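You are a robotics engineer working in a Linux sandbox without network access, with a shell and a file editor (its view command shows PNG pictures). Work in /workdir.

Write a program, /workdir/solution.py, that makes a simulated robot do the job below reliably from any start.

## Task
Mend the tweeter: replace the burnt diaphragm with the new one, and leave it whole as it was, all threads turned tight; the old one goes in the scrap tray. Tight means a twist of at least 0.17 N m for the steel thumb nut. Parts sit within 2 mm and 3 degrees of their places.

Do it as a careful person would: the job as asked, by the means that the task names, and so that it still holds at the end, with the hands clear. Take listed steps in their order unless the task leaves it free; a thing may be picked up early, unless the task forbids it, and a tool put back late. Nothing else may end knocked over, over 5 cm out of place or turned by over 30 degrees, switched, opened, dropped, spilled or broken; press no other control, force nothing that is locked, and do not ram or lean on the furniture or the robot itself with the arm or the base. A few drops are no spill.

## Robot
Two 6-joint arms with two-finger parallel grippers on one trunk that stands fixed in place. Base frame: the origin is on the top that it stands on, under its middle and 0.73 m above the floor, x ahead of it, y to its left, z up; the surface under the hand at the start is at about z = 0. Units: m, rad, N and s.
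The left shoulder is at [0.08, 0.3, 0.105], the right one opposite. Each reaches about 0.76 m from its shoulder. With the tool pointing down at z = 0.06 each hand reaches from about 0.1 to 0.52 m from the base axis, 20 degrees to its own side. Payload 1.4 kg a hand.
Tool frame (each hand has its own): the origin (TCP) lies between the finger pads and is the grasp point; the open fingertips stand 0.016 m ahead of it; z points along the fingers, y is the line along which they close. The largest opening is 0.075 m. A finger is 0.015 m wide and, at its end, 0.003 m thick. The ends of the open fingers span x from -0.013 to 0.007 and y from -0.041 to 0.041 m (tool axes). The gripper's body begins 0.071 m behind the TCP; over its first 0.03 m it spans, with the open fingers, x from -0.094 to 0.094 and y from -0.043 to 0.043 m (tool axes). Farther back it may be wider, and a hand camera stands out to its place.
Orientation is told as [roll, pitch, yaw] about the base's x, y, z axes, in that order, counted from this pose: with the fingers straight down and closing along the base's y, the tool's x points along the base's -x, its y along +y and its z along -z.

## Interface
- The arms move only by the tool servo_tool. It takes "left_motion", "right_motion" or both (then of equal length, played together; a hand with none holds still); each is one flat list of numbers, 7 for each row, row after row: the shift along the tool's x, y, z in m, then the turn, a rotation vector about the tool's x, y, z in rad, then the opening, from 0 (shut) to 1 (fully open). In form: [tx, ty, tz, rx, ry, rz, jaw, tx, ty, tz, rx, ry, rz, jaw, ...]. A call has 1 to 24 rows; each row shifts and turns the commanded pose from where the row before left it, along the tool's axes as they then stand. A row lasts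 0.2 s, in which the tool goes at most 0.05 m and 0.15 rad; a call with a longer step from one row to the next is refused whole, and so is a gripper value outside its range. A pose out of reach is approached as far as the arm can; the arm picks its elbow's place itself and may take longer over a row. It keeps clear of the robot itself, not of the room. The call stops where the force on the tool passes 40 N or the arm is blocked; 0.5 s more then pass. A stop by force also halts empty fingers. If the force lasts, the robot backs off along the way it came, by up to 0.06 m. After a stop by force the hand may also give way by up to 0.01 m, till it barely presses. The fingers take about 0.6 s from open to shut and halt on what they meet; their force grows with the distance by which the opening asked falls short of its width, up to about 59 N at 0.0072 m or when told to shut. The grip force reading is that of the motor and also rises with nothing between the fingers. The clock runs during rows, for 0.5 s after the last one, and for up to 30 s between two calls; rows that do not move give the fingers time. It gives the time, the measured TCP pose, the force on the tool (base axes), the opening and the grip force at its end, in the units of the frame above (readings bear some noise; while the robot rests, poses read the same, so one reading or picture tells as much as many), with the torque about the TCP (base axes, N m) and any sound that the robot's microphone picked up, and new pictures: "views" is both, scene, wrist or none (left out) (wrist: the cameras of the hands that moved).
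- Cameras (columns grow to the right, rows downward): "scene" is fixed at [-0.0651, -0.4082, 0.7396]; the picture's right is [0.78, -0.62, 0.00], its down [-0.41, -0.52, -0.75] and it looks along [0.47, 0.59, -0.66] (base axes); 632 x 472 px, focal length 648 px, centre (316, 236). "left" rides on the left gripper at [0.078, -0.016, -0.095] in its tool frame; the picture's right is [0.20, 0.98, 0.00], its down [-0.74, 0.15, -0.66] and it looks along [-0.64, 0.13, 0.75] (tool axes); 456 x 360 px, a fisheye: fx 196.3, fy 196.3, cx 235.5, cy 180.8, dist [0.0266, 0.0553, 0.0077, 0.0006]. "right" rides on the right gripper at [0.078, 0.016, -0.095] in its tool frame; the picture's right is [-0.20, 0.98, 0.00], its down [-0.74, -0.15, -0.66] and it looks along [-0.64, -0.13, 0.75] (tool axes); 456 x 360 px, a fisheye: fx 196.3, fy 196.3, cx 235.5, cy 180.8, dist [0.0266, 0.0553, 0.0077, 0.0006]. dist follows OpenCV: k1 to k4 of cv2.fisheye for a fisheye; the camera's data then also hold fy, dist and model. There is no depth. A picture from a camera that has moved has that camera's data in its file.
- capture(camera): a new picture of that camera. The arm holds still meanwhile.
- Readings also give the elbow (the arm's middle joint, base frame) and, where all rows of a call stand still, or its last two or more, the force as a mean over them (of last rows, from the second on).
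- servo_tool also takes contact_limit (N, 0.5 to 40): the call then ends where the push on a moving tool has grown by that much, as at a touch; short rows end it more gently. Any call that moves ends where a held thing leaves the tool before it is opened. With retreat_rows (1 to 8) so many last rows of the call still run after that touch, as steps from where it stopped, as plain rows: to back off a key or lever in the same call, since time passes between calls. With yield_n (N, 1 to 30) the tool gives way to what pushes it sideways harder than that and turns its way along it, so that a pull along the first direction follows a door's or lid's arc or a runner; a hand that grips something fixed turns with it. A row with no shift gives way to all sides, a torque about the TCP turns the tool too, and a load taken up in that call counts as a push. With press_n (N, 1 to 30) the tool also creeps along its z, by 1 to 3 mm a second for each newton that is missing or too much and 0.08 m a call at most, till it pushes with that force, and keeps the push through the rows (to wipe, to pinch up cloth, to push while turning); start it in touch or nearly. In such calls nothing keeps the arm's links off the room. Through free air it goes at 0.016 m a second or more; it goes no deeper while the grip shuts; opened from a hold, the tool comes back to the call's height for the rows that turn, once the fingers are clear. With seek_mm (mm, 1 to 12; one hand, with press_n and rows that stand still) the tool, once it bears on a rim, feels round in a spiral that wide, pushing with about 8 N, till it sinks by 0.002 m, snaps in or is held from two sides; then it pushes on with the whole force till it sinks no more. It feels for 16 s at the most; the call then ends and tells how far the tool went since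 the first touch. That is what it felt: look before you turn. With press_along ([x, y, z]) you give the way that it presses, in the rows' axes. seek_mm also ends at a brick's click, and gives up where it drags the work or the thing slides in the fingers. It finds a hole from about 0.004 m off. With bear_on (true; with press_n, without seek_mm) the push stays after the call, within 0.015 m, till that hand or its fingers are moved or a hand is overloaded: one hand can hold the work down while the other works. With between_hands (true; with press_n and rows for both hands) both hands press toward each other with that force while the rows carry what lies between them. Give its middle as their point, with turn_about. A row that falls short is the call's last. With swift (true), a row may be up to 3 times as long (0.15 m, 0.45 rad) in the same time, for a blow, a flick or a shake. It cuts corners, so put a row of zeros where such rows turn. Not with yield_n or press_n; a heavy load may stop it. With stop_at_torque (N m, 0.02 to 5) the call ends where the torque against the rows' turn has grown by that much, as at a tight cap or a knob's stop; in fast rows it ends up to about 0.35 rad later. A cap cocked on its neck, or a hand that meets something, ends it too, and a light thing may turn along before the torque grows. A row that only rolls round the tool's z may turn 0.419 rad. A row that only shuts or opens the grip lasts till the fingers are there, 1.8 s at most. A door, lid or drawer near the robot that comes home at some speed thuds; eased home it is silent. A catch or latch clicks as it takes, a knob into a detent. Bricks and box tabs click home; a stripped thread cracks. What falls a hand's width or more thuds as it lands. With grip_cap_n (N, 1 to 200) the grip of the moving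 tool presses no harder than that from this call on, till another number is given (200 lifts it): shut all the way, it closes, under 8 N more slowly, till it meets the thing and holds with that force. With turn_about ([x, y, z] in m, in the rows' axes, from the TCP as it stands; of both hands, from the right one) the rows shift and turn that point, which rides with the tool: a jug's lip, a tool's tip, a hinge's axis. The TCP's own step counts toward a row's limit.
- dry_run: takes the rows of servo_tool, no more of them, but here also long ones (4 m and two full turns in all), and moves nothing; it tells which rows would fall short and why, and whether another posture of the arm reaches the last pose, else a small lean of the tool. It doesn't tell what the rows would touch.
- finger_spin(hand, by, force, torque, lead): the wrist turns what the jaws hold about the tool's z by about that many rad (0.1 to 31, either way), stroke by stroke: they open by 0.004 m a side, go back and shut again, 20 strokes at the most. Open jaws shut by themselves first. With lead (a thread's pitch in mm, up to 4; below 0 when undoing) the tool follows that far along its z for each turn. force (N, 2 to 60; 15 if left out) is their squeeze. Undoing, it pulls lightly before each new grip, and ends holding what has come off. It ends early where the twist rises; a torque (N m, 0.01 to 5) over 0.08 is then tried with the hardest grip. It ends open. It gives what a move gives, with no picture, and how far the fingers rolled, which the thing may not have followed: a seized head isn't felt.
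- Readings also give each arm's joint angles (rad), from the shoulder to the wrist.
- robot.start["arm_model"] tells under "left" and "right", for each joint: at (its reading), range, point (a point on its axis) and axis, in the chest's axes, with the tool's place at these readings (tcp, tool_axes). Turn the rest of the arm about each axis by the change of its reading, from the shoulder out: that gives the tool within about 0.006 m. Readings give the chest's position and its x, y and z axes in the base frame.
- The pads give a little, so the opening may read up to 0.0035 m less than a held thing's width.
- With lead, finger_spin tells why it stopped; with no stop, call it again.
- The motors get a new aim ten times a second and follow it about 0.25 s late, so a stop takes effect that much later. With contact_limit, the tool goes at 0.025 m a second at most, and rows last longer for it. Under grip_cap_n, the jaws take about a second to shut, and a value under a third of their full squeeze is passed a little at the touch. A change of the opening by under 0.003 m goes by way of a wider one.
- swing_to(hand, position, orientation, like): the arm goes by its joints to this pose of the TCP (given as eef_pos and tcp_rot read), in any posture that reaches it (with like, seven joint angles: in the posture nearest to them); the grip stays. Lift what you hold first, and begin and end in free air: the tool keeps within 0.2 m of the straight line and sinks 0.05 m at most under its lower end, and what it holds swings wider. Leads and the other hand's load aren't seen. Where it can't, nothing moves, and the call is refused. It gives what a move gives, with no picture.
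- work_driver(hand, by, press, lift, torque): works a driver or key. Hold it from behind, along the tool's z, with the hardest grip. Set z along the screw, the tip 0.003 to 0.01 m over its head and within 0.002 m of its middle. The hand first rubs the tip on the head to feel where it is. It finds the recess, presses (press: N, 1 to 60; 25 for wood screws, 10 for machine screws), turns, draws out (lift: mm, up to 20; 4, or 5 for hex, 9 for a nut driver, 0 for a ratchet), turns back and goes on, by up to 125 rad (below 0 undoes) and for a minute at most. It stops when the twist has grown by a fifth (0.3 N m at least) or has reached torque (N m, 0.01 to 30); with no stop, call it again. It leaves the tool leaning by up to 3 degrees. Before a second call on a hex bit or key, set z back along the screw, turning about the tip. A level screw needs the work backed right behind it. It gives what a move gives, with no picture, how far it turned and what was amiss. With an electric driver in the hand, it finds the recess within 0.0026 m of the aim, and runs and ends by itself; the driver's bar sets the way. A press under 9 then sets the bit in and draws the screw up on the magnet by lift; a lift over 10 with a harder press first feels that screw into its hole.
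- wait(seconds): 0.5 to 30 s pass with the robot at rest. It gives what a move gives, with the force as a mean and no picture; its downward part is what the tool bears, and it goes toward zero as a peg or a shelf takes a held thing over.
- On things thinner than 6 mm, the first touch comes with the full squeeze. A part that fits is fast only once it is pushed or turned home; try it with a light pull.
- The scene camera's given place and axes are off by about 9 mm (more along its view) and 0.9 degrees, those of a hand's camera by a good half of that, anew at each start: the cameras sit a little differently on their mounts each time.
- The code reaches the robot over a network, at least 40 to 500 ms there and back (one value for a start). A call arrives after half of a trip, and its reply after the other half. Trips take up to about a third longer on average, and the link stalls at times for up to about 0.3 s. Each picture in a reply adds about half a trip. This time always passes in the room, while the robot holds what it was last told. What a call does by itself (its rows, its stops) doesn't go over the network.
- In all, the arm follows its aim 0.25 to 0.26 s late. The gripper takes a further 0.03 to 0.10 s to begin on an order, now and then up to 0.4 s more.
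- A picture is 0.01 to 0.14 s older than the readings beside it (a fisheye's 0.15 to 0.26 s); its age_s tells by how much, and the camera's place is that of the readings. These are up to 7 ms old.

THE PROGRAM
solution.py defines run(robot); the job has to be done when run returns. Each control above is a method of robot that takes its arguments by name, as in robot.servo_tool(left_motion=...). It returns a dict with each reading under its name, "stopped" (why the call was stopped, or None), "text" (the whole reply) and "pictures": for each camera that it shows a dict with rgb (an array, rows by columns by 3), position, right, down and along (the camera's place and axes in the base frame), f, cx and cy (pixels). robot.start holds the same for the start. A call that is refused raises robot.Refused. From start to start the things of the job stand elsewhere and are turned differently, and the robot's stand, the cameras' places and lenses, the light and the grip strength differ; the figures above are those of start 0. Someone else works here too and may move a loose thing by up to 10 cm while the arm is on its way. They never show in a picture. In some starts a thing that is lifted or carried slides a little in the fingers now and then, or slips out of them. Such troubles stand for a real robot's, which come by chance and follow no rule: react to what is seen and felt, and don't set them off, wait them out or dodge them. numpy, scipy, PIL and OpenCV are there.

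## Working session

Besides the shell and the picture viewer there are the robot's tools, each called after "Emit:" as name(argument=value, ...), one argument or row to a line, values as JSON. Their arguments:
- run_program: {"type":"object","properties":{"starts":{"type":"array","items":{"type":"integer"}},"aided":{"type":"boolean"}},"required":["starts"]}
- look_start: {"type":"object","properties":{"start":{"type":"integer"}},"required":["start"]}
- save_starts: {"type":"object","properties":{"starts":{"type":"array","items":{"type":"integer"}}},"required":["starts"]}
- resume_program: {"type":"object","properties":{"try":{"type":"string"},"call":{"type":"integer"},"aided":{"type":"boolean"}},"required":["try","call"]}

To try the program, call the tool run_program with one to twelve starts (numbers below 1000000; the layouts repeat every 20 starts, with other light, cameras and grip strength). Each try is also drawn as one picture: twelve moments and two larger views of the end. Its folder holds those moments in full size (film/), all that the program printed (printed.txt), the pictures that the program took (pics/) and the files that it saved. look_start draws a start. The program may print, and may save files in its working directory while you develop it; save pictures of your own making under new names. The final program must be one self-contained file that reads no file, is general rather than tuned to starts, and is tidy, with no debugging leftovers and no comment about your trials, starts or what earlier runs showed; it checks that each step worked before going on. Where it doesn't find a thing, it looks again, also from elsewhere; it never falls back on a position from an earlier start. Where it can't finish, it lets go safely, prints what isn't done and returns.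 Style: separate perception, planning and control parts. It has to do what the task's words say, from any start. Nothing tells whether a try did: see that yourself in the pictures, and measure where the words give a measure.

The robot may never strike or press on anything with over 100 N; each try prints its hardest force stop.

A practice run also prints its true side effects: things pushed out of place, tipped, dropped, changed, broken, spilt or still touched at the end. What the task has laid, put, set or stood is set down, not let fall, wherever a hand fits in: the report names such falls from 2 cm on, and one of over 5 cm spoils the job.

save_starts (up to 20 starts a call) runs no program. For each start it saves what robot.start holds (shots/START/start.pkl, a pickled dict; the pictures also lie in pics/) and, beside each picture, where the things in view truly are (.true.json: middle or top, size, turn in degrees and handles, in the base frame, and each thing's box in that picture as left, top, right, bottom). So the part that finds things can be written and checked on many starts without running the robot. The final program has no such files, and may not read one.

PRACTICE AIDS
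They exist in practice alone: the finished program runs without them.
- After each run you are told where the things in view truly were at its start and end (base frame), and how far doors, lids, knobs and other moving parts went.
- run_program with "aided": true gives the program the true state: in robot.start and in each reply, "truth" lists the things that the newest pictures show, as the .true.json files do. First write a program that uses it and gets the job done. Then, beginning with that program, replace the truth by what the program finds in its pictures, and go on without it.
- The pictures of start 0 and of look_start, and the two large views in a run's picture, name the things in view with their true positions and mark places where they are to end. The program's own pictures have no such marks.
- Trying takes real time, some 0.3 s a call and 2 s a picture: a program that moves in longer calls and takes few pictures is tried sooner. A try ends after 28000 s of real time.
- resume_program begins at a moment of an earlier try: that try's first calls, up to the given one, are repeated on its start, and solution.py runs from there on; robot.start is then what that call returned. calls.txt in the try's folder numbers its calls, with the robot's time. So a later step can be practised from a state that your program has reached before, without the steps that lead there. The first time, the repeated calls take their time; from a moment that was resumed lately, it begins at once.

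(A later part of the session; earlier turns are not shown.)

```bash
cd /workdir && cat src/d_planning.py src/e_control.py
```

```text
# ---------------------------------------------------------------------------------------------
# Planning
# ---------------------------------------------------------------------------------------------

TIPPING_LEAN = -0.7


def grip_pose(kind, pose, yaw, lean):
    """The tool's pose for holding a thing that has the given pose; `yaw` counts in the world."""
    tips, depth = kind.grip
    hand = hand_pose((0, 0, 0), yaw - yaw_of(pose), lean) @ frame((0.002, 0, -depth))
    return pose @ shifted(hand, UP * (tips - carry(hand, FINGERTIP * (1, 0, 1))[2]))


def waist_grip_pose(kind, pose, yaw, lean):
    """The tool's pose for holding a thing by its widest part with the very fingertips."""
    hand = hand_pose(carry(pose, UP * kind.waist), yaw, lean) @ frame((0.001, 0, -0.009))
    lowest = min(carry(hand, FINGER[:4] * (1, 0, 1))[:, 2]) - min(carry(pose, kind.points)[:, 2])
    return shifted(hand, UP * max(-lowest, 0))


def held_toppled(thing):
    """Whether a thing is held so askew that it cannot be set down the usual way."""
    return thing.local[2, 2] > -np.cos(0.65)


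def loose_opening(kind):
    """The opening with which the fingers come and go."""
    return min(kind.width + 0.012, MAX_OPENING)


def clearance(hand, jaws, points):
    """How far the hand with these jaws stays from those points that rise above its fingertips."""
    higher = carry(inverse(hand), points[points[:, 2] > carry(hand, FINGERTIP * (1, 0, 1))[2] - 0.001])
    return min(solid.distance(higher).min(initial=1.0) for solid in jaws + [PALM, CAMERA, WRIST])


class Planner:
    """Chooses grips, resting places, lookouts and ways."""

    def __init__(self, scene):
        self.scene, self.calibration = scene, scene.calibration
        self.linkage = scene.calibration.linkage

    def room(self, hand):
        """How far the joints are from their limits at this pose."""
        start = self.linkage.home.copy()
        start[0] = self.linkage.bearing(hand[:3, 3])
        return self.calibration.joints(hand, start)[1]

    def reachable(self, hand):
        """The pose with the fingers leaning outward as far as the arm needs to get there."""
        axis = np.cross(heading(self.linkage.bearing(hand[:3, 3])), UP)
        for _ in range(12):
            if self.room(hand) > 0.01:
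                break
            hand = nudged(hand, np.r_[0, 0, 0, 0.05 * axis])
        return hand

    def yaw(self, hand):
        """The hand's heading, counted so that it runs on evenly over the wrist's range."""
        bearing = self.linkage.bearing(hand[:3, 3])
        return bearing + wrap(hand_yaw(hand) - bearing)

    def obstacles(self, ignoring):
        """Points on the things, on the arm's own stand, and on a fence behind and beside the board."""
        stand = [circle(0.065, z, self.linkage.points[0][:2])[:, :3] for z in (0.05, 0.1, 0.15)]
        (deep, wide), heights = BOARD_HALF, np.arange(0, 0.25, 0.03)
        fence = [(deep + 0.02 + 0.6 * z, y, z) for z in heights for y in np.arange(-wide, wide, 0.03)]
        fence += [(x, wide, z) for z in heights[1:] for x in np.arange(-deep - 0.1, deep + 0.1, 0.03)]
        things = [thing.points for thing in self.scene.besides(ignoring)]
        return np.vstack(stand + things + [carry(self.scene.board, fence)])

    def best(self, choices, costs, opening, ignoring):
        """Of several choices, the one with the most room for hand and joints at the least cost.

        A choice is a tool pose, or several that all have to work; the first of them is given.
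        """
        points, jaws = self.obstacles(ignoring), fingers(opening)

        def ease(hand):
            swing = abs(self.yaw(hand) - self.linkage.bearing(hand[:3, 3]))
            return 100 * min(clearance(hand, jaws, points), 0.012) - 0.1 * swing

        choices = [np.reshape(hands, (-1, 4, 4)) for hands in choices]
        scores = [min(map(ease, hands)) - cost for hands, cost in zip(choices, costs)]
        best, best_score = None, -np.inf
        for index in np.argsort(scores)[::-1]:
            if scores[index] < best_score:
                break
            room = min(self.room(shifted(hand, UP * height))
                       for hand in choices[index] for height in (0, 0.03))
            score = scores[index] + 2 * min(room - 0.15, 0)
            if room > 0 and score > best_score:
                best, best_score = choices[index][0], score
        if best is None:
            raise Trouble("its place is out of reach")
        return best

    def yaws(self, pose):
        """Headings of the hand, in steps that include those of the studs."""
        first, step = yaw_of(self.scene.magnet.pose), np.pi / 12
        first += step * np.round((self.linkage.bearing(pose[:3, 3]) - first) / step)
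        return first + step * np.arange(-7, 8)

    def grip(self, thing):
        """The tool's pose for taking a thing. The cover is taken so that two holes show."""
        kind, hands, costs = thing.kind, [], []
        if thing.toppled and kind is not COVER:
            return self.tipping_grip(thing)
        leans = kind.leans if thing.pose[2, 2] > 0.98 else (0.2, 0.4, 0.0, 0.6, -0.2, -0.4)
        for rank, lean in enumerate(leans):
            for yaw in self.yaws(thing.pose):
                askew = abs(wrap(yaw - yaw_of(thing.pose), STUD_ANGLES[1])) if kind is COVER else 0
                hand = grip_pose(kind, thing.pose, yaw, lean)
                if -0.5 < hand_lean(hand) < 0.7:
                    hands.append(hand)
                    costs.append(0.2 * rank + askew + 3 * abs(hand[2, 1]))
        return self.best(hands, costs, loose_opening(kind), thing)

    def landing(self, thing, place, alike=False):
        """The pose in which a held thing comes to a place; if `alike`, turned by thirds only."""
        in_hand = hand_yaw(thing.carrier.pose) - yaw_of(thing.pose)
        yaws = yaw_of(place) + STUD_ANGLES if alike else self.yaws(place) - in_hand
        hands = [upright(*place[:3, 3], yaw) @ inverse(thing.local) for yaw in yaws]
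        return self.best(hands, np.zeros(len(hands)), loose_opening(thing.kind), thing) @ thing.local

    def free_places(self, thing, step):
        """Places on the board within easy reach, and the room that a thing would have at each."""
        scene, kind = self.scene, thing.kind
        x, y = (np.arange(-half, half, step) for half in BOARD_HALF - kind.radius - 0.02)
        places = carry(scene.board, [(a, b, 0) for a in x for b in y])
        stretch = apart(places, self.linkage.points[0])
        places = places[(stretch > 0.2) & (stretch < 0.42)]
        return places, np.min([apart(places, other.middle) - other.kind.radius - kind.radius
                               - (0.015 if other.kind in (NEW, MAGNET) else 0)
                               for other in scene.besides(thing)], axis=0)

    def parking(self, thing):
        """The pose in which a held thing is set down, near the tweeter and with room round it."""
        if held_toppled(thing):
            return self.tipping_place(thing)
        places, room = self.free_places(thing, 0.01)
        cost = apart(places, self.scene.magnet.foot) + 10 * np.maximum(0.035 - room, 0)
        return self.landing(thing, upright(*places[cost.argmin()]))

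    def tipping_grip(self, thing):
        """The tool's pose for taking a toppled thing, if possible leaning so that it can be turned up."""
        kind, axis, hands, costs = thing.kind, thing.pose[:3, 2], [], []
        on_head = axis[2] < -0.6
        ways = np.arange(4) * np.pi / 2 if kind is NUT else np.array([0, np.pi])
        for yaw in self.yaws(thing.pose) if on_head else np.arctan2(axis[1], axis[0]) + ways:
            for lean in TIPPING_LEAN + np.arange(9) * 0.15:
                useful = lean < TIPPING_LEAN + 0.2 and (on_head or heading(yaw) @ axis > 0.5)
                hands.append(waist_grip_pose(kind, thing.pose, yaw, lean))
                costs.append(lean - TIPPING_LEAN if useful else 0.6 + 0.5 * abs(lean - 0.2))
        return self.best(hands, costs, loose_opening(kind), thing)

    def tipping_place(self, thing):
        """The pose in which a toppled thing is put down: turned up by a quarter where the grip
        allows it, and placed so that the next grip will allow it."""
        kind = thing.kind

        def held(lean, yaw=0.0, place=np.zeros(3)):
            return resting(kind, (hand_pose(place, yaw, lean) @ thing.local)[:3, :3], place)

        def quarters(lean):
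            return np.arccos(np.clip(held(lean)[2, 2], -1, 1)) / (np.pi / 2)

        def cost(lean):
            askew, heel = abs(wrap(quarters(lean), 1)), carry(held(lean) @ inverse(thing.local), HEEL)
            return (round(quarters(lean)) + askew + 0.02 * abs(lean - 0.2)
                    + 3 * (askew > 0.25) + 9 * (heel[2] < 0.005))

        lean = min(np.arange(TIPPING_LEAN, 0.81, 0.05), key=cost)
        left, axis = round(quarters(lean)), held(lean)[:3, 2]
        own = np.arctan2(axis[1], axis[0]) if left == 1 else 0.0
        places, room = self.free_places(thing, 0.035)
        choices, costs = [], []
        for place in places[room > min(0.035, room.max() - 0.01)]:
            for turned in (1.45, -1.45, 1.7, -1.7) if left else (0, 0.6, -0.6, 1.2, -1.2):
                yaw = self.linkage.bearing(place) + turned
                pose = held(lean, yaw - own, place)
                following = waist_grip_pose(kind, pose, yaw, TIPPING_LEAN if left else kind.leans[0])
                choices.append([pose @ inverse(thing.local), following])
                costs.append(apart(place, thing.foot))
        return self.best(choices, costs, loose_opening(kind), thing) @ thing.local

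    def into_tray(self, thing, tray):
        """The tool's pose for laying a thing in the tray, leaning as little as the reach allows."""
        floor, hands, costs = shifted(tray.pose, UP * (TRAY_WALL + 0.0015)), [], []
        for lean in np.arange(0.15, 0.9, 0.1):
            for yaw in self.yaws(floor)[3:-3]:
                hands.append(grip_pose(thing.kind, floor, yaw, lean))
                costs.append(lean)
        return self.best(hands, costs, thing.kind.width + 0.012, thing)

    def route(self, start, goal, load):
        """Tool poses that lead up, across over everything, and down to the goal."""
        hanging = FINGER[:4]
        if load:
            hanging = np.vstack([hanging, carry(load.local, load.kind.points)])
        sweep = 0.09 + 0.07 * max(abs(hand_lean(start)), abs(hand_lean(goal))) ** 2
        others = [(thing.foot, thing.kind.radius + sweep, thing.points[:, 2].max())
                  for thing in self.scene.besides(load)]
        turned = self.yaw(goal) - self.yaw(start)
        step = gap(nudged(goal, np.r_[0, 0, 0, 0, 0, -turned]), start)
        count = int(max(norm(step[:3]) / 0.03, (abs(turned) + norm(step[3:])) / 0.14)) + 1
        poses = [nudged(nudged(start, step * share), np.r_[0, 0, 0, 0, 0, turned * share])
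                 for share in np.linspace(0, 1, count + 1)]
        margin = 0.012 + max([0] + [thing.kind.height for thing in self.scene.things if thing.lost])
        lifts = []
        for pose in poses:
            level = max([BOARD_TOP + COVER.height] + [top for foot, reach, top in others
                                                      if apart(foot, pose[:3, 3]) < reach])
            lifts.append(max(level + margin - carry(pose, hanging)[:, 2].min(), 0))
        lifts = ndimage.maximum_filter1d(lifts, 3)
        return [self.reachable(shifted(pose, UP * lift)) for pose, lift in zip(poses, lifts)] + [goal]

    def stroke_range(self, nut):
        """The headings between which the hand can turn a nut."""
        ends = []
        for way in (-1, 1):
            yaw = self.linkage.bearing(nut.foot)
            while self.room(shifted(grip_pose(NUT, nut.pose, yaw + way * 0.05, NUT.leans[0]),
                                    UP * 0.012)) > 0.03:
                yaw += way * 0.05
            ends.append(yaw)
        return ends

    def overviews(self):
        """Tool poses from which the camera sees the bench in front of the robot."""
        return [hand_pose((0.24, 0.2, 0.19), -0.4, 0.3), hand_pose((0.27, 0.08, 0.19), -0.7, 0.3),
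                hand_pose((0.28, 0.26, 0.18), 0.2, 0.25), hand_pose((0.33, -0.02, 0.17), -0.9, 0.45)]

    def survey(self):
        """Tool poses round the tweeter, varied enough to teach the calibration."""
        stations = (((-0.02, 0.12, 0.135), 0.0), ((-0.02, 0.1, 0.13), 0.9), ((-0.04, 0.2, 0.12), 0.3),
                    ((-0.02, 0.04, 0.125), 0.7), ((-0.02, 0.03, 0.125), -0.7),
                    ((-0.02, 0.05, 0.125), -2.0), ((-0.06, 0.15, 0.085), -1.2))
        return [hand_pose(self.scene.magnet.foot + offset, yaw, 0.1) for offset, yaw in stations]

    def lookouts(self, place):
        """Tool poses for seeking a thing: first round the place where it was, then farther off."""
        bearing = self.linkage.bearing(place)
        height = 0.16 if apart(place, self.scene.magnet.foot) < 0.12 else 0.14
        near = [hand_pose(np.r_[place[:2], height] - 0.02 * heading(bearing + turned),
                          bearing + turned, 0.25) for turned in (0, 1.3, -1.3)]
        return [hand for hand in near if self.room(hand) > 0] + self.overviews()

    def closeups(self, thing):
        """Two tool poses that give the camera a near and free view of a thing from different sides."""
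        place, others = thing.middle, self.scene.besides(thing)
        points, jaws = self.obstacles(thing), fingers(MAX_OPENING)
        height = max([place[2] + 0.085] + [other.points[:, 2].max() + 0.035 for other in others
                                           if apart(other.middle, place) < other.kind.radius + 0.08])
        options = []
        for yaw in self.yaws(thing.pose):
            hand = self.reachable(hand_pose(np.r_[place[:2], height] + 0.02 * heading(yaw), yaw, 0.1))
            eye = (hand @ self.calibration.mount())[:3, 3]
            hidden = np.min([other.depth(eye, thing.points) for other in others], 0) < 0.95
            if self.room(hand) > 0 and clearance(hand, jaws, points) > 0.01:
                swing = abs(yaw - self.linkage.bearing(place))
                options.append((yaw, 3 * hidden.mean() + 0.2 * swing ** 2 + 1 + hand[2, 2], hand))
        pairs = [(0.7 * abs(second[0] - first[0] - 1.8) + first[1] + second[1], [first[2], second[2]])
                 for first in options for second in options if second[0] > first[0] + 0.5]
        return min(pairs, key=lambda pair: pair[0], default=(0, []))[1]


# ---------------------------------------------------------------------------------------------
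# Control
# ---------------------------------------------------------------------------------------------

class Arm:
    """Moves the left arm. All poses are true ones; the calibration turns them into readings."""

    def __init__(self, robot, calibration):
        self.robot, self.calibration, self.linkage = robot, calibration, calibration.linkage
        self.load = None
        self.note(robot.start)
        self.command, self.asked = self.read, MAX_OPENING

    def note(self, reply):
        axes = Rotation.from_euler("xyz", reply["left_tcp_rot"]).as_matrix() @ TOOL_DOWN
        self.read = frame(reply["left_eef_pos"], axes)
        told = np.array(reply["left_joint angles"])[self.linkage.used]
        self.joints = self.linkage.solve(self.read, told)[0]
        self.opening, self.grip_force = reply["left_opening"], reply["left_grip_force"]
        self.torque = reply["left_ft_torque"][2]
        self.refresh()

    def refresh(self):
        self.pose = self.calibration.tool(self.joints)

    @property
    def aim(self):
        """Where the tool would be if it followed its command exactly."""
        return self.calibration.tool(self.linkage.solve(self.command, self.joints)[0])

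    def holds(self, kind):
        return self.grip_force > 5 and abs(self.opening - kind.width) < 0.005

    def play(self, steps, **options):
        """Plays steps of a pose, or None to stand still, and an opening. Tells why it stopped."""
        limit = 0.44 if options.get("swift") else 0.149
        joints, command, rows = self.joints, self.command, []
        for pose, opening in steps:
            goal = command
            if pose is not None:
                joints, room = self.calibration.joints(pose, joints)
                if room < -0.008:
                    raise Trouble("the way leads out of the arm's reach")
                goal = self.linkage.chain(joints)[0]
            for following in between(command, goal, 0.049, limit):
                step, command = inverse(command) @ following, following
                rows.append(np.r_[step[:3, 3], turn_vector(step[:3, :3]), opening / MAX_OPENING])
        self.command, self.asked = command, steps[-1][1]
        for first in range(0, len(rows), 24):
            try:
                reply = self.robot.servo_tool(
                    left_motion=np.ravel(rows[first:first + 24]).tolist(), **options)
            except self.robot.Refused as refusal:
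                self.command = self.read
                raise Trouble(f"the arm refused to move: {refusal}") from refusal
            self.note(reply)
            if reply["stopped"] or "out of reach" in reply["text"]:
                self.command = self.read
                return reply["stopped"] or "out of reach"
        return None

    def move(self, *poses, pace=0.03, opening=None):
        """Takes the command through poses; a new opening is taken up after the first of them."""
        steps, start, asked = [], self.aim, self.asked
        for pose in poses:
            steps += [(step, asked) for step in between(start, pose, pace, 0.14)]
            start, asked = pose, opening or asked
        stopped = self.play(steps + [(None, asked)])
        if self.load and not self.holds(self.load.kind):
            raise Trouble("it slipped from the fingers")
        if stopped:
            raise Trouble("the arm was stopped on its way")

    def approach(self, target, pace=0.01):
        """Moves the command by what the tool lacks to the target, which makes up for its sag."""
        self.move(nudged(self.aim, gap(target, self.pose)), pace=pace)

    def descend(self, target, heights):
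        """Lowers the tool in steps above a pose, always making up for most of what it is off.

        It never turns back on the way, so the joints' friction keeps its sense.
        """
        above = self.pose[2, 3] - target[2, 3]
        for height in heights:
            off = gap(shifted(target, UP * above), self.pose)
            off[2] = min(off[2] * 0.7, (above - height) / 2) / 0.7
            self.move(shifted(nudged(self.aim, 0.7 * off), UP * (height - above)), pace=0.006)
            above = height

    def settle(self, target, tolerance=0.001):
        """Brings the tool itself, not only its command, to the target."""
        for _ in range(3):
            error = gap(target, self.pose)
            if norm(error[:2]) < tolerance and abs(error[2]) < 0.0012 and norm(error[3:]) < 0.015:
                break
            self.approach(target)

    def set_fingers(self, opening):
        self.play([(None, opening)] * 2)

    def lower(self):
        """Lowers the tool straight down till it touches something."""
        self.play([(shifted(self.aim, UP * (0.01 - self.aim[2, 3])), self.asked)], contact_limit=10)

    def picture(self):
        picture = self.robot.capture(camera="left")["pictures"]["left"]
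        return View(picture, self.opening, self.calibration.mount())

    def stow_other_arm(self):
        """Draws the idle right hand back and aside."""
        self.robot.servo_tool(right_motion=[0.03, -0.012, -0.008, 0, 0, 0, 1] * 4)
```

```bash
cd /workdir && cat src/f_job.py
```

```text
# ---------------------------------------------------------------------------------------------
# The job
# ---------------------------------------------------------------------------------------------

LIGHT_SQUEEZE = 0.0035
FIRM_SQUEEZE = 0.007
TIGHT_STOP = 0.38
MOST_STEPS = 70
MOST_MISHAPS_IN_A_ROW = 8
SEAT_LEADS = {NEW: POLE_HEIGHT, CAP: 0.006, COVER: 0.016, NUT: 0.0065}
SEAT_TOLERANCES = {NEW: 0.0015, CAP: 0.0015, COVER: 0.0018, NUT: 0.0025}
SEARCH_PATTERN = [np.zeros(3)] * 3 + [0.0012 * heading(sixths * np.pi / 3)
                                      for sixths in (0, 3, 1, 4, 2, 5)]


class Job:
    """Does the repair with the left hand, looking and checking as it goes."""

    def __init__(self, robot):
        calibration = Calibration(robot.start)
        self.arm, self.scene = Arm(robot, calibration), Scene(calibration)
        self.planner = Planner(self.scene)
        self.parts, self.done = [], set()

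    # Looking

    def look(self, **options):
        view = self.arm.picture()
        self.scene.observe(view, self.arm.joints, **options)
        self.arm.refresh()
        return view

    def look_from(self, hand):
        self.travel(hand, MAX_OPENING)
        return self.look()

    def travel(self, goal, opening=None):
        arm = self.arm
        sag = UP * max(arm.aim[2, 3] - arm.pose[2, 3], 0)
        route = self.planner.route(arm.pose, goal, arm.load)
        arm.move(*[shifted(pose, sag) for pose in route], opening=opening)

    def survey(self):
        """Finds the board and the tweeter, and learns the arm's errors, and lists the parts."""
        arm, scene = self.arm, self.scene
        arm.stow_other_arm()
        for lookout in self.planner.overviews():
            arm.move(shifted(arm.aim, UP * max(0.15 - arm.aim[2, 3], 0)), lookout)
            view = arm.picture()
            if ((scene.board is not None or scene.find_board(view, arm.joints))
                    and scene.find_tweeter(view, arm.joints)):
                break
        else:
            raise Trouble("the tweeter is not in sight")
        arm.refresh()
        cover, cap, burnt = (scene.add(kind, scene.seat(kind), scene.magnet)
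                             for kind in (COVER, CAP, BURNT))
        nuts = [scene.add(NUT, scene.seat(NUT, stud), scene.magnet) for stud in range(3)]
        for station in self.planner.survey():
            self.travel(station)
            view = self.look(windows=(14, 8, 4, 2.5, 2), tips=True)
            if apart(view.eye, scene.magnet.foot) < 0.14:
                scene.find_studs(view)
        if len(scene.stud_turns) < 3:
            raise Trouble("the thumb nuts are not in sight")
        new, scene.tray = (scene.add(kind, scene.magnet.pose) for kind in (NEW, TRAY))
        new.lost = scene.tray.lost = True
        self.parts = [burnt, new, cap, cover] + nuts

    def seek(self, thing):
        """Looks for a thing from here and from one lookout after another; then beside the board too.

        What seems to be a loose part is only believed once two close views bear it out.
        """
        scene, lookouts, tried = self.scene, self.planner.lookouts(thing.middle), []
        for lookout, margin in [(None, 0)] + [(hand, m) for m in (0, 0.06) for hand in lookouts]:
            view = self.look() if lookout is None else self.look_from(lookout)
            if scene.find(view, thing, self.arm.joints):
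                thing.lost = False
                return
            for guess in scene.guesses(view, thing, margin)[:3] if thing in self.parts else []:
                if any(norm(guess.foot - place) < 0.015 for place in tried):
                    continue
                tried.append(guess.foot)
                views = [self.look_from(hand) for hand in self.planner.closeups(guess)]
                pose = scene.identify(views, guess) if views else None
                if pose is not None:
                    thing.put(pose)
                    thing.lost = False
                    return
        raise Trouble(f"the {thing.kind.name} is not in sight")

    def spot(self, thing, reach=0.008):
        """Corrects the place of a thing from a new picture."""
        scene, view = self.scene, self.look()
        if thing.carrier is scene.magnet:
            agree, sought = view.tweeter_support
            if sought > 30 and agree < 0.3 * sought:
                scene.magnet.lost = True
                raise Trouble("the tweeter is not where it was")
            return
        pose = scene.locate(view, thing, min(reach, 0.005) if thing.astray else reach)
        if pose is not None:
            thing.put(pose)
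        elif not thing.astray:
            thing.lost = True
            raise Trouble(f"the {thing.kind.name} is not where it was")

    def sits(self, thing, seat):
        """Whether a new picture shows the thing well centred in its seat."""
        scene = self.scene
        thing.put(seat, scene.magnet)
        view = self.look()
        pose = scene.gauge(view, thing, seat[2, 3]) if thing.kind is NUT else scene.locate(view, thing)
        return pose is not None and apart(pose[:3, 3], thing.foot) < SEAT_TOLERANCES[thing.kind]

    # Taking and setting down

    def reach_for(self, thing, hand=None):
        """Brings the open fingers round a thing, watching that it stays where it is."""
        arm, kind = self.arm, thing.kind
        grip = inverse(thing.pose) @ (self.planner.grip(thing) if hand is None else hand)
        above = kind.height - kind.grip[0] + 0.005
        self.travel(shifted(thing.pose @ grip, UP * (above + 0.015)), loose_opening(kind))
        self.spot(thing, 0.015)
        arm.approach(shifted(thing.pose @ grip, UP * (above + 0.005)))
        self.spot(thing)
        arm.descend(thing.pose @ grip, (above, 0.005, 0.0))
        if not thing.toppled:
            self.spot(thing)
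        arm.settle(thing.pose @ grip, 0.0012)

    def take(self, thing):
        """Grips a thing, learns how it lies in the hand, and lifts it clear."""
        arm, kind = self.arm, thing.kind
        self.reach_for(thing)
        arm.set_fingers(kind.width - (FIRM_SQUEEZE if kind is COVER else LIGHT_SQUEEZE))
        if not arm.holds(kind):
            raise Trouble("the fingers did not meet it")
        if not thing.toppled:
            self.spot(thing, 0.005)
        on_studs = kind is COVER and apart(thing.foot, self.scene.magnet.foot) < 0.02
        thing.put(thing.pose, arm)
        arm.load, start = thing, arm.pose
        for height in (0.006, 0.014, 0.028) if on_studs else (0.014,):
            arm.approach(shifted(start, UP * height), pace=0.006)

    def check_grip(self, thing):
        """Looks how the held thing lies in the fingers. Tells whether it is as it was taken."""
        pose = self.scene.in_hand(self.look(), thing, self.arm.pose)
        if pose is None:
            return False
        change = gap(pose, thing.pose)
        steady = norm(change[:3]) < 0.002 and norm(change[3:5]) < 0.05
        if thing.kind is COVER or not steady:
            thing.put(pose, self.arm)
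        return steady

    def let_go(self, pose, carrier=None):
        """Opens the fingers and rises from the thing, which is left in the given pose."""
        arm, thing = self.arm, self.arm.load
        arm.load = None
        thing.put(pose, carrier)
        arm.set_fingers(loose_opening(thing.kind))
        arm.approach(shifted(arm.pose, UP * (thing.kind.height - thing.kind.grip[0] + 0.012)))

    def press(self, hand, depth, pace=0.005):
        """Lowers the command till it lies `depth` below the given pose of the tool."""
        aim = nudged(self.arm.aim, gap(hand, self.arm.pose))
        aim[2, 3] = hand[2, 3] - depth
        self.arm.move(aim, pace=pace)

    def set_down(self, thing):
        """Puts the held thing on a free place of the board."""
        place, toppled = self.planner.parking(thing), held_toppled(thing)
        self.travel(shifted(place, UP * 0.015) @ inverse(thing.local))
        if not toppled:
            self.check_grip(thing)
        self.press(place @ inverse(thing.local), 0.002)
        self.let_go(shifted(place, np.r_[(thing.foot - place[:3, 3])[:2], 0]))
        if toppled:
            thing.lost = True
            self.travel(self.planner.lookouts(thing.middle)[0])
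        else:
            self.spot(thing)

    def insert(self, thing, seat):
        """Brings the held thing down into a seat that guides it over the last of the way."""
        arm, magnet, lead = self.arm, self.scene.magnet, SEAT_LEADS[thing.kind]
        clear = BOARD_TOP + STUD_TOP + 0.01 - seat[2, 3]
        seat = inverse(magnet.pose) @ seat

        def hand(offset=0.0):
            return shifted(magnet.pose @ seat, offset) @ inverse(thing.local)

        def lacking():
            return arm.pose[2, 3] - hand()[2, 3]

        def check_grip():
            if not self.check_grip(thing):
                raise Trouble("it has slid in the fingers")

        self.travel(hand(UP * (clear + 0.006)))
        check_grip()
        if clear > lead + 0.02:
            arm.descend(hand(), (clear - 0.002, lead + 0.018))
        for count, offset in enumerate(SEARCH_PATTERN):
            arm.approach(hand(offset + UP * (lead + 0.012)))
            if count == 0 or thing.kind is not NUT:
                check_grip()
            arm.descend(hand(offset), lead + np.array([0.008, 0.005, 0.002, -0.004]))
            if lacking() > lead - 0.0025:
                arm.move(shifted(arm.aim, -UP * 0.002))
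            if lacking() < lead - 0.0025:
                break
            if thing.kind is NUT:
                # Standing on the stud's end, the nut is at a known height: a picture tells the rest.
                pose = self.scene.gauge(self.look(), thing, BOARD_TOP + STUD_TOP)
                if pose is None:
                    raise Trouble("it has slid in the fingers")
                thing.put(pose, arm)
        else:
            raise Trouble("it does not find its seat")
        enough = 0.002 if thing.kind is NUT else 0.0013
        for _ in range(5):
            if lacking() > 0.008:
                arm.descend(hand(), (0.007,))
            arm.move(shifted(arm.aim, -UP * (lacking() + 0.001)), pace=0.004)
            for _ in range(2):
                if lacking() > enough:
                    self.wiggle()
            if lacking() <= enough:
                return
            arm.approach(hand(UP * 0.011))
            self.check_grip(thing)
        raise Trouble("it does not go down into its seat")

    def wiggle(self):
        """Works the held thing round and to and fro, a little beyond the joints' friction."""
        middle = self.arm.aim
        outward = heading(self.planner.linkage.bearing(middle[:3, 3]))
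        self.arm.move(*[nudged(middle, np.r_[0.004 * np.sin(phase) * outward
                                             + 0.0025 * np.cos(phase) * np.cross(UP, outward),
                                             0.02 * np.sin(2 * phase) * UP])
                        for phase in np.arange(12) * np.pi / 6], middle)

    # Turning the nuts

    def stroke(self, nut, start, end, squeeze, press=0.0, **options):
        """Takes a new grip at one heading and turns the nut to another. Tells why it stopped."""
        arm, loose, shut = self.arm, loose_opening(NUT), NUT.width - squeeze

        def arc(first, last, pace, rise, opening):
            shares = np.linspace(0, 1, int(np.ceil(abs(last - first) / pace)) + 1)[1:]
            return [(shifted(grip_pose(NUT, nut.pose, first + (last - first) * share, NUT.leans[0]),
                             UP * rise(share)), opening) for share in shares]

        yaw = self.planner.yaw(arm.aim)
        steps = [(grip_pose(NUT, nut.pose, yaw, NUT.leans[0]), arm.asked), (None, loose)]
        steps += arc(yaw, start, 0.42, lambda share: 0, loose) + [(None, loose), (None, shut)]
        travel = THREAD_PITCH * (end - start) / (2 * np.pi)
        if options:
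            arm.play(steps, swift=True)
            stopped = arm.play(arc(start, end, 0.1, lambda share: travel * share - press, shut),
                               **options)
        else:
            stopped = arm.play(steps + arc(start, end, 0.42, lambda share: travel * share - press,
                                           shut), swift=True)
        if not arm.holds(NUT):
            raise Trouble("the fingers did not meet it")
        lowest = self.scene.seat(NUT)[2, 3]
        height = np.clip(nut.foot[2] + travel, lowest, lowest + THREAD_LENGTH)
        nut.put(upright(*nut.foot[:2], height), self.scene.magnet)
        return stopped

    def comes_off(self, nut):
        """Pulls lightly on the gripped nut. Tells whether it follows."""
        arm, start, aim = self.arm, self.arm.pose, self.arm.aim
        arm.move(shifted(aim, UP * 0.016), pace=0.005)
        if arm.pose[2, 3] - start[2, 3] < 0.0075 or not arm.holds(NUT):
            return False
        nut.put(arm.pose @ inverse(start) @ nut.pose, arm)
        arm.load = nut
        return True

    def reach_for_nut(self, nut):
        bearing = self.planner.linkage.bearing(nut.foot)
        self.reach_for(nut, grip_pose(NUT, nut.pose, bearing, NUT.leans[0]))

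    def unscrew(self, nut):
        """Turns a nut up its stud till it follows a pull."""
        self.reach_for_nut(nut)
        self.arm.set_fingers(NUT.width - LIGHT_SQUEEZE)
        low, high = self.planner.stroke_range(nut)
        top = self.scene.seat(NUT)[2, 3] + THREAD_LENGTH
        for _ in range(24):
            if nut.foot[2] > top - 0.3 * THREAD_PITCH and self.comes_off(nut):
                return
            self.stroke(nut, low, high, LIGHT_SQUEEZE)
        raise Trouble("it does not come off its stud")

    def run_down(self, nut):
        """Spins a nut from the start of its thread till it is nearly down."""
        low, high = self.planner.stroke_range(nut)
        nearly = self.scene.seat(NUT)[2, 3] + 0.15 * THREAD_PITCH
        while (left := 2 * np.pi * (nut.foot[2] - nearly) / THREAD_PITCH) > 1:
            self.stroke(nut, high, max(low, high - left), LIGHT_SQUEEZE, press=0.003)

    def tighten(self, nut):
        """Turns a nut on till a firm stroke is stopped, and the next one is stopped at once."""
        start, resisted = np.mean(self.planner.stroke_range(nut)) + 1.15, False
        for _ in range(24):
            stopped = self.stroke(nut, start, start - 2.3, FIRM_SQUEEZE, press=0.002,
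                                  stop_at_torque=TIGHT_STOP)
            slid = not stopped and self.arm.torque > 0.3
            halted = bool(stopped) and "torque" in stopped
            if resisted and (slid or halted and start - self.planner.yaw(self.arm.pose) < 1.0):
                return
            resisted = slid or halted
        raise Trouble("it does not get tight")

    # The steps of the repair

    def put_aside(self, thing):
        self.done.discard(thing)
        if thing.kind is NUT and thing.carrier is self.scene.magnet:
            self.unscrew(thing)
        else:
            self.take(thing)
        self.set_down(thing)

    def scrap(self, thing):
        arm, tray = self.arm, self.scene.tray
        if thing.carrier is not tray:
            self.take(thing)
            self.travel(shifted(self.planner.into_tray(thing, tray), UP * 0.04))
            self.spot(tray, 0.015)
            hand = self.planner.into_tray(thing, tray)
            arm.approach(shifted(hand, UP * 0.035))
            self.press(hand, 0.001, pace=0.007)
            self.let_go(thing.pose)
            thing.lost = True
            self.seek(thing)
        if thing.carrier is not tray:
            raise Trouble("it does not lie in the tray")
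        self.done.add(thing)

    def put_in(self, thing):
        """Lays a part in its seat, or, if it is there, makes sure that it still sits well."""
        kind, scene = thing.kind, self.scene
        if thing.carrier is scene.magnet:
            self.travel((self.planner.closeups(thing) or self.planner.lookouts(thing.foot))[0])
            seat = thing.pose
        else:
            self.take(thing)
            seat = self.planner.landing(thing, scene.seat(kind), alike=kind is COVER)
            self.insert(thing, seat)
            self.let_go(thing.pose, scene.magnet)
        if not self.sits(thing, upright(*scene.seat(kind)[:3, 3], yaw_of(seat))):
            raise Trouble("it does not sit in its place")
        self.done.add(thing)

    def screw_on(self, nut):
        arm, scene = self.arm, self.scene
        if nut.carrier is scene.magnet:
            self.reach_for_nut(nut)
        else:
            self.take(nut)
            start = shifted(scene.seat(NUT, scene.free_studs(nut)[0]), UP * THREAD_LENGTH)
            start = inverse(scene.magnet.pose) @ self.planner.landing(nut, start)
            self.insert(nut, scene.magnet.pose @ start)
            view, start = self.look(), scene.magnet.pose @ start
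            seen = scene.gauge(view, nut, start[2, 3])
            if seen is None or apart(seen[:3, 3], start[:3, 3]) > 0.0025:
                raise Trouble("it is not on its stud")
            arm.load = None
            nut.put(start, scene.magnet)
            arm.set_fingers(loose_opening(NUT))
            self.run_down(nut)
        self.tighten(nut)
        arm.load, seat = nut, upright(*nut.foot[:2], scene.seat(NUT)[2, 3])
        self.let_go(seat, scene.magnet)
        if not self.sits(nut, seat):
            raise Trouble("it is not down on the cover")
        self.done.add(nut)

    # The order of the steps

    def next_step(self):
        """The step that is due and the thing it is for, or None when all is done.

        The parts are listed from the bottom up. Before the lowest one that is not done is seen to,
        whatever sits above it or lies astray is put aside.
        """
        scene = self.scene
        if self.arm.load:
            return self.set_down, self.arm.load
        for thing in [scene.magnet] + scene.things:
            if thing.lost:
                return self.seek, thing
        for index, part in enumerate(self.parts):
            if part not in self.done:
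                for other in reversed(self.parts[index:]):
                    if other.astray or other.carrier is scene.magnet and other.kind is not part.kind:
                        return self.put_aside, other
                return {BURNT: self.scrap, NUT: self.screw_on}.get(part.kind, self.put_in), part
        return None

    def recover(self, thing):
        """After a mishap a part is sought anew unless it is still held, and the one below checked."""
        arm = self.arm
        if thing.kind in (CAP, COVER):
            self.done.discard(self.parts[self.parts.index(thing) - 1])
        if arm.load and arm.holds(thing.kind):
            return
        if arm.load:
            thing.put(upright(*thing.foot[:2], BOARD_TOP))
        arm.load, thing.lost = None, True
        arm.set_fingers(max(arm.asked, loose_opening(thing.kind)))

    def mend(self):
        self.survey()
        mishaps = 0
        for _ in range(MOST_STEPS):
            if (due := self.next_step()) is None:
                return
            step, thing = due
            try:
                step(thing)
                if step not in (self.seek, self.set_down):
                    mishaps = 0
            except Trouble as trouble:
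                print(f"{thing.kind.name}: {trouble}")
                self.recover(thing)
                mishaps += 1
                if mishaps == MOST_MISHAPS_IN_A_ROW:
                    raise
        raise Trouble("too many steps had to be done again")

    def withdraw(self):
        """Leaves the hand empty, open and clear of the things."""
        arm = self.arm
        if arm.load:
            arm.lower()
            self.let_go(arm.load.pose)
        if self.scene.magnet:
            self.travel(self.planner.overviews()[0], MAX_OPENING)

    def undone(self):
        """What is still wanting, in words."""
        wanted = {BURNT: "in the scrap tray", NUT: "screwed on tight"}
        return [f"the {part.kind.name} is not {wanted.get(part.kind, 'in its place')}"
                for part in self.parts if part not in self.done]


def run(robot):
    job = Job(robot)
    try:
        job.mend()
        print("The tweeter is mended.")
    except Exception as trouble:
        print(f"Given up: {trouble}. Not done: {'; '.join(job.undone()) or 'the whole repair'}.")
    try:
        job.withdraw()
    except Trouble as trouble:
        print(f"The hand could not be drawn clear: {trouble}.")
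```

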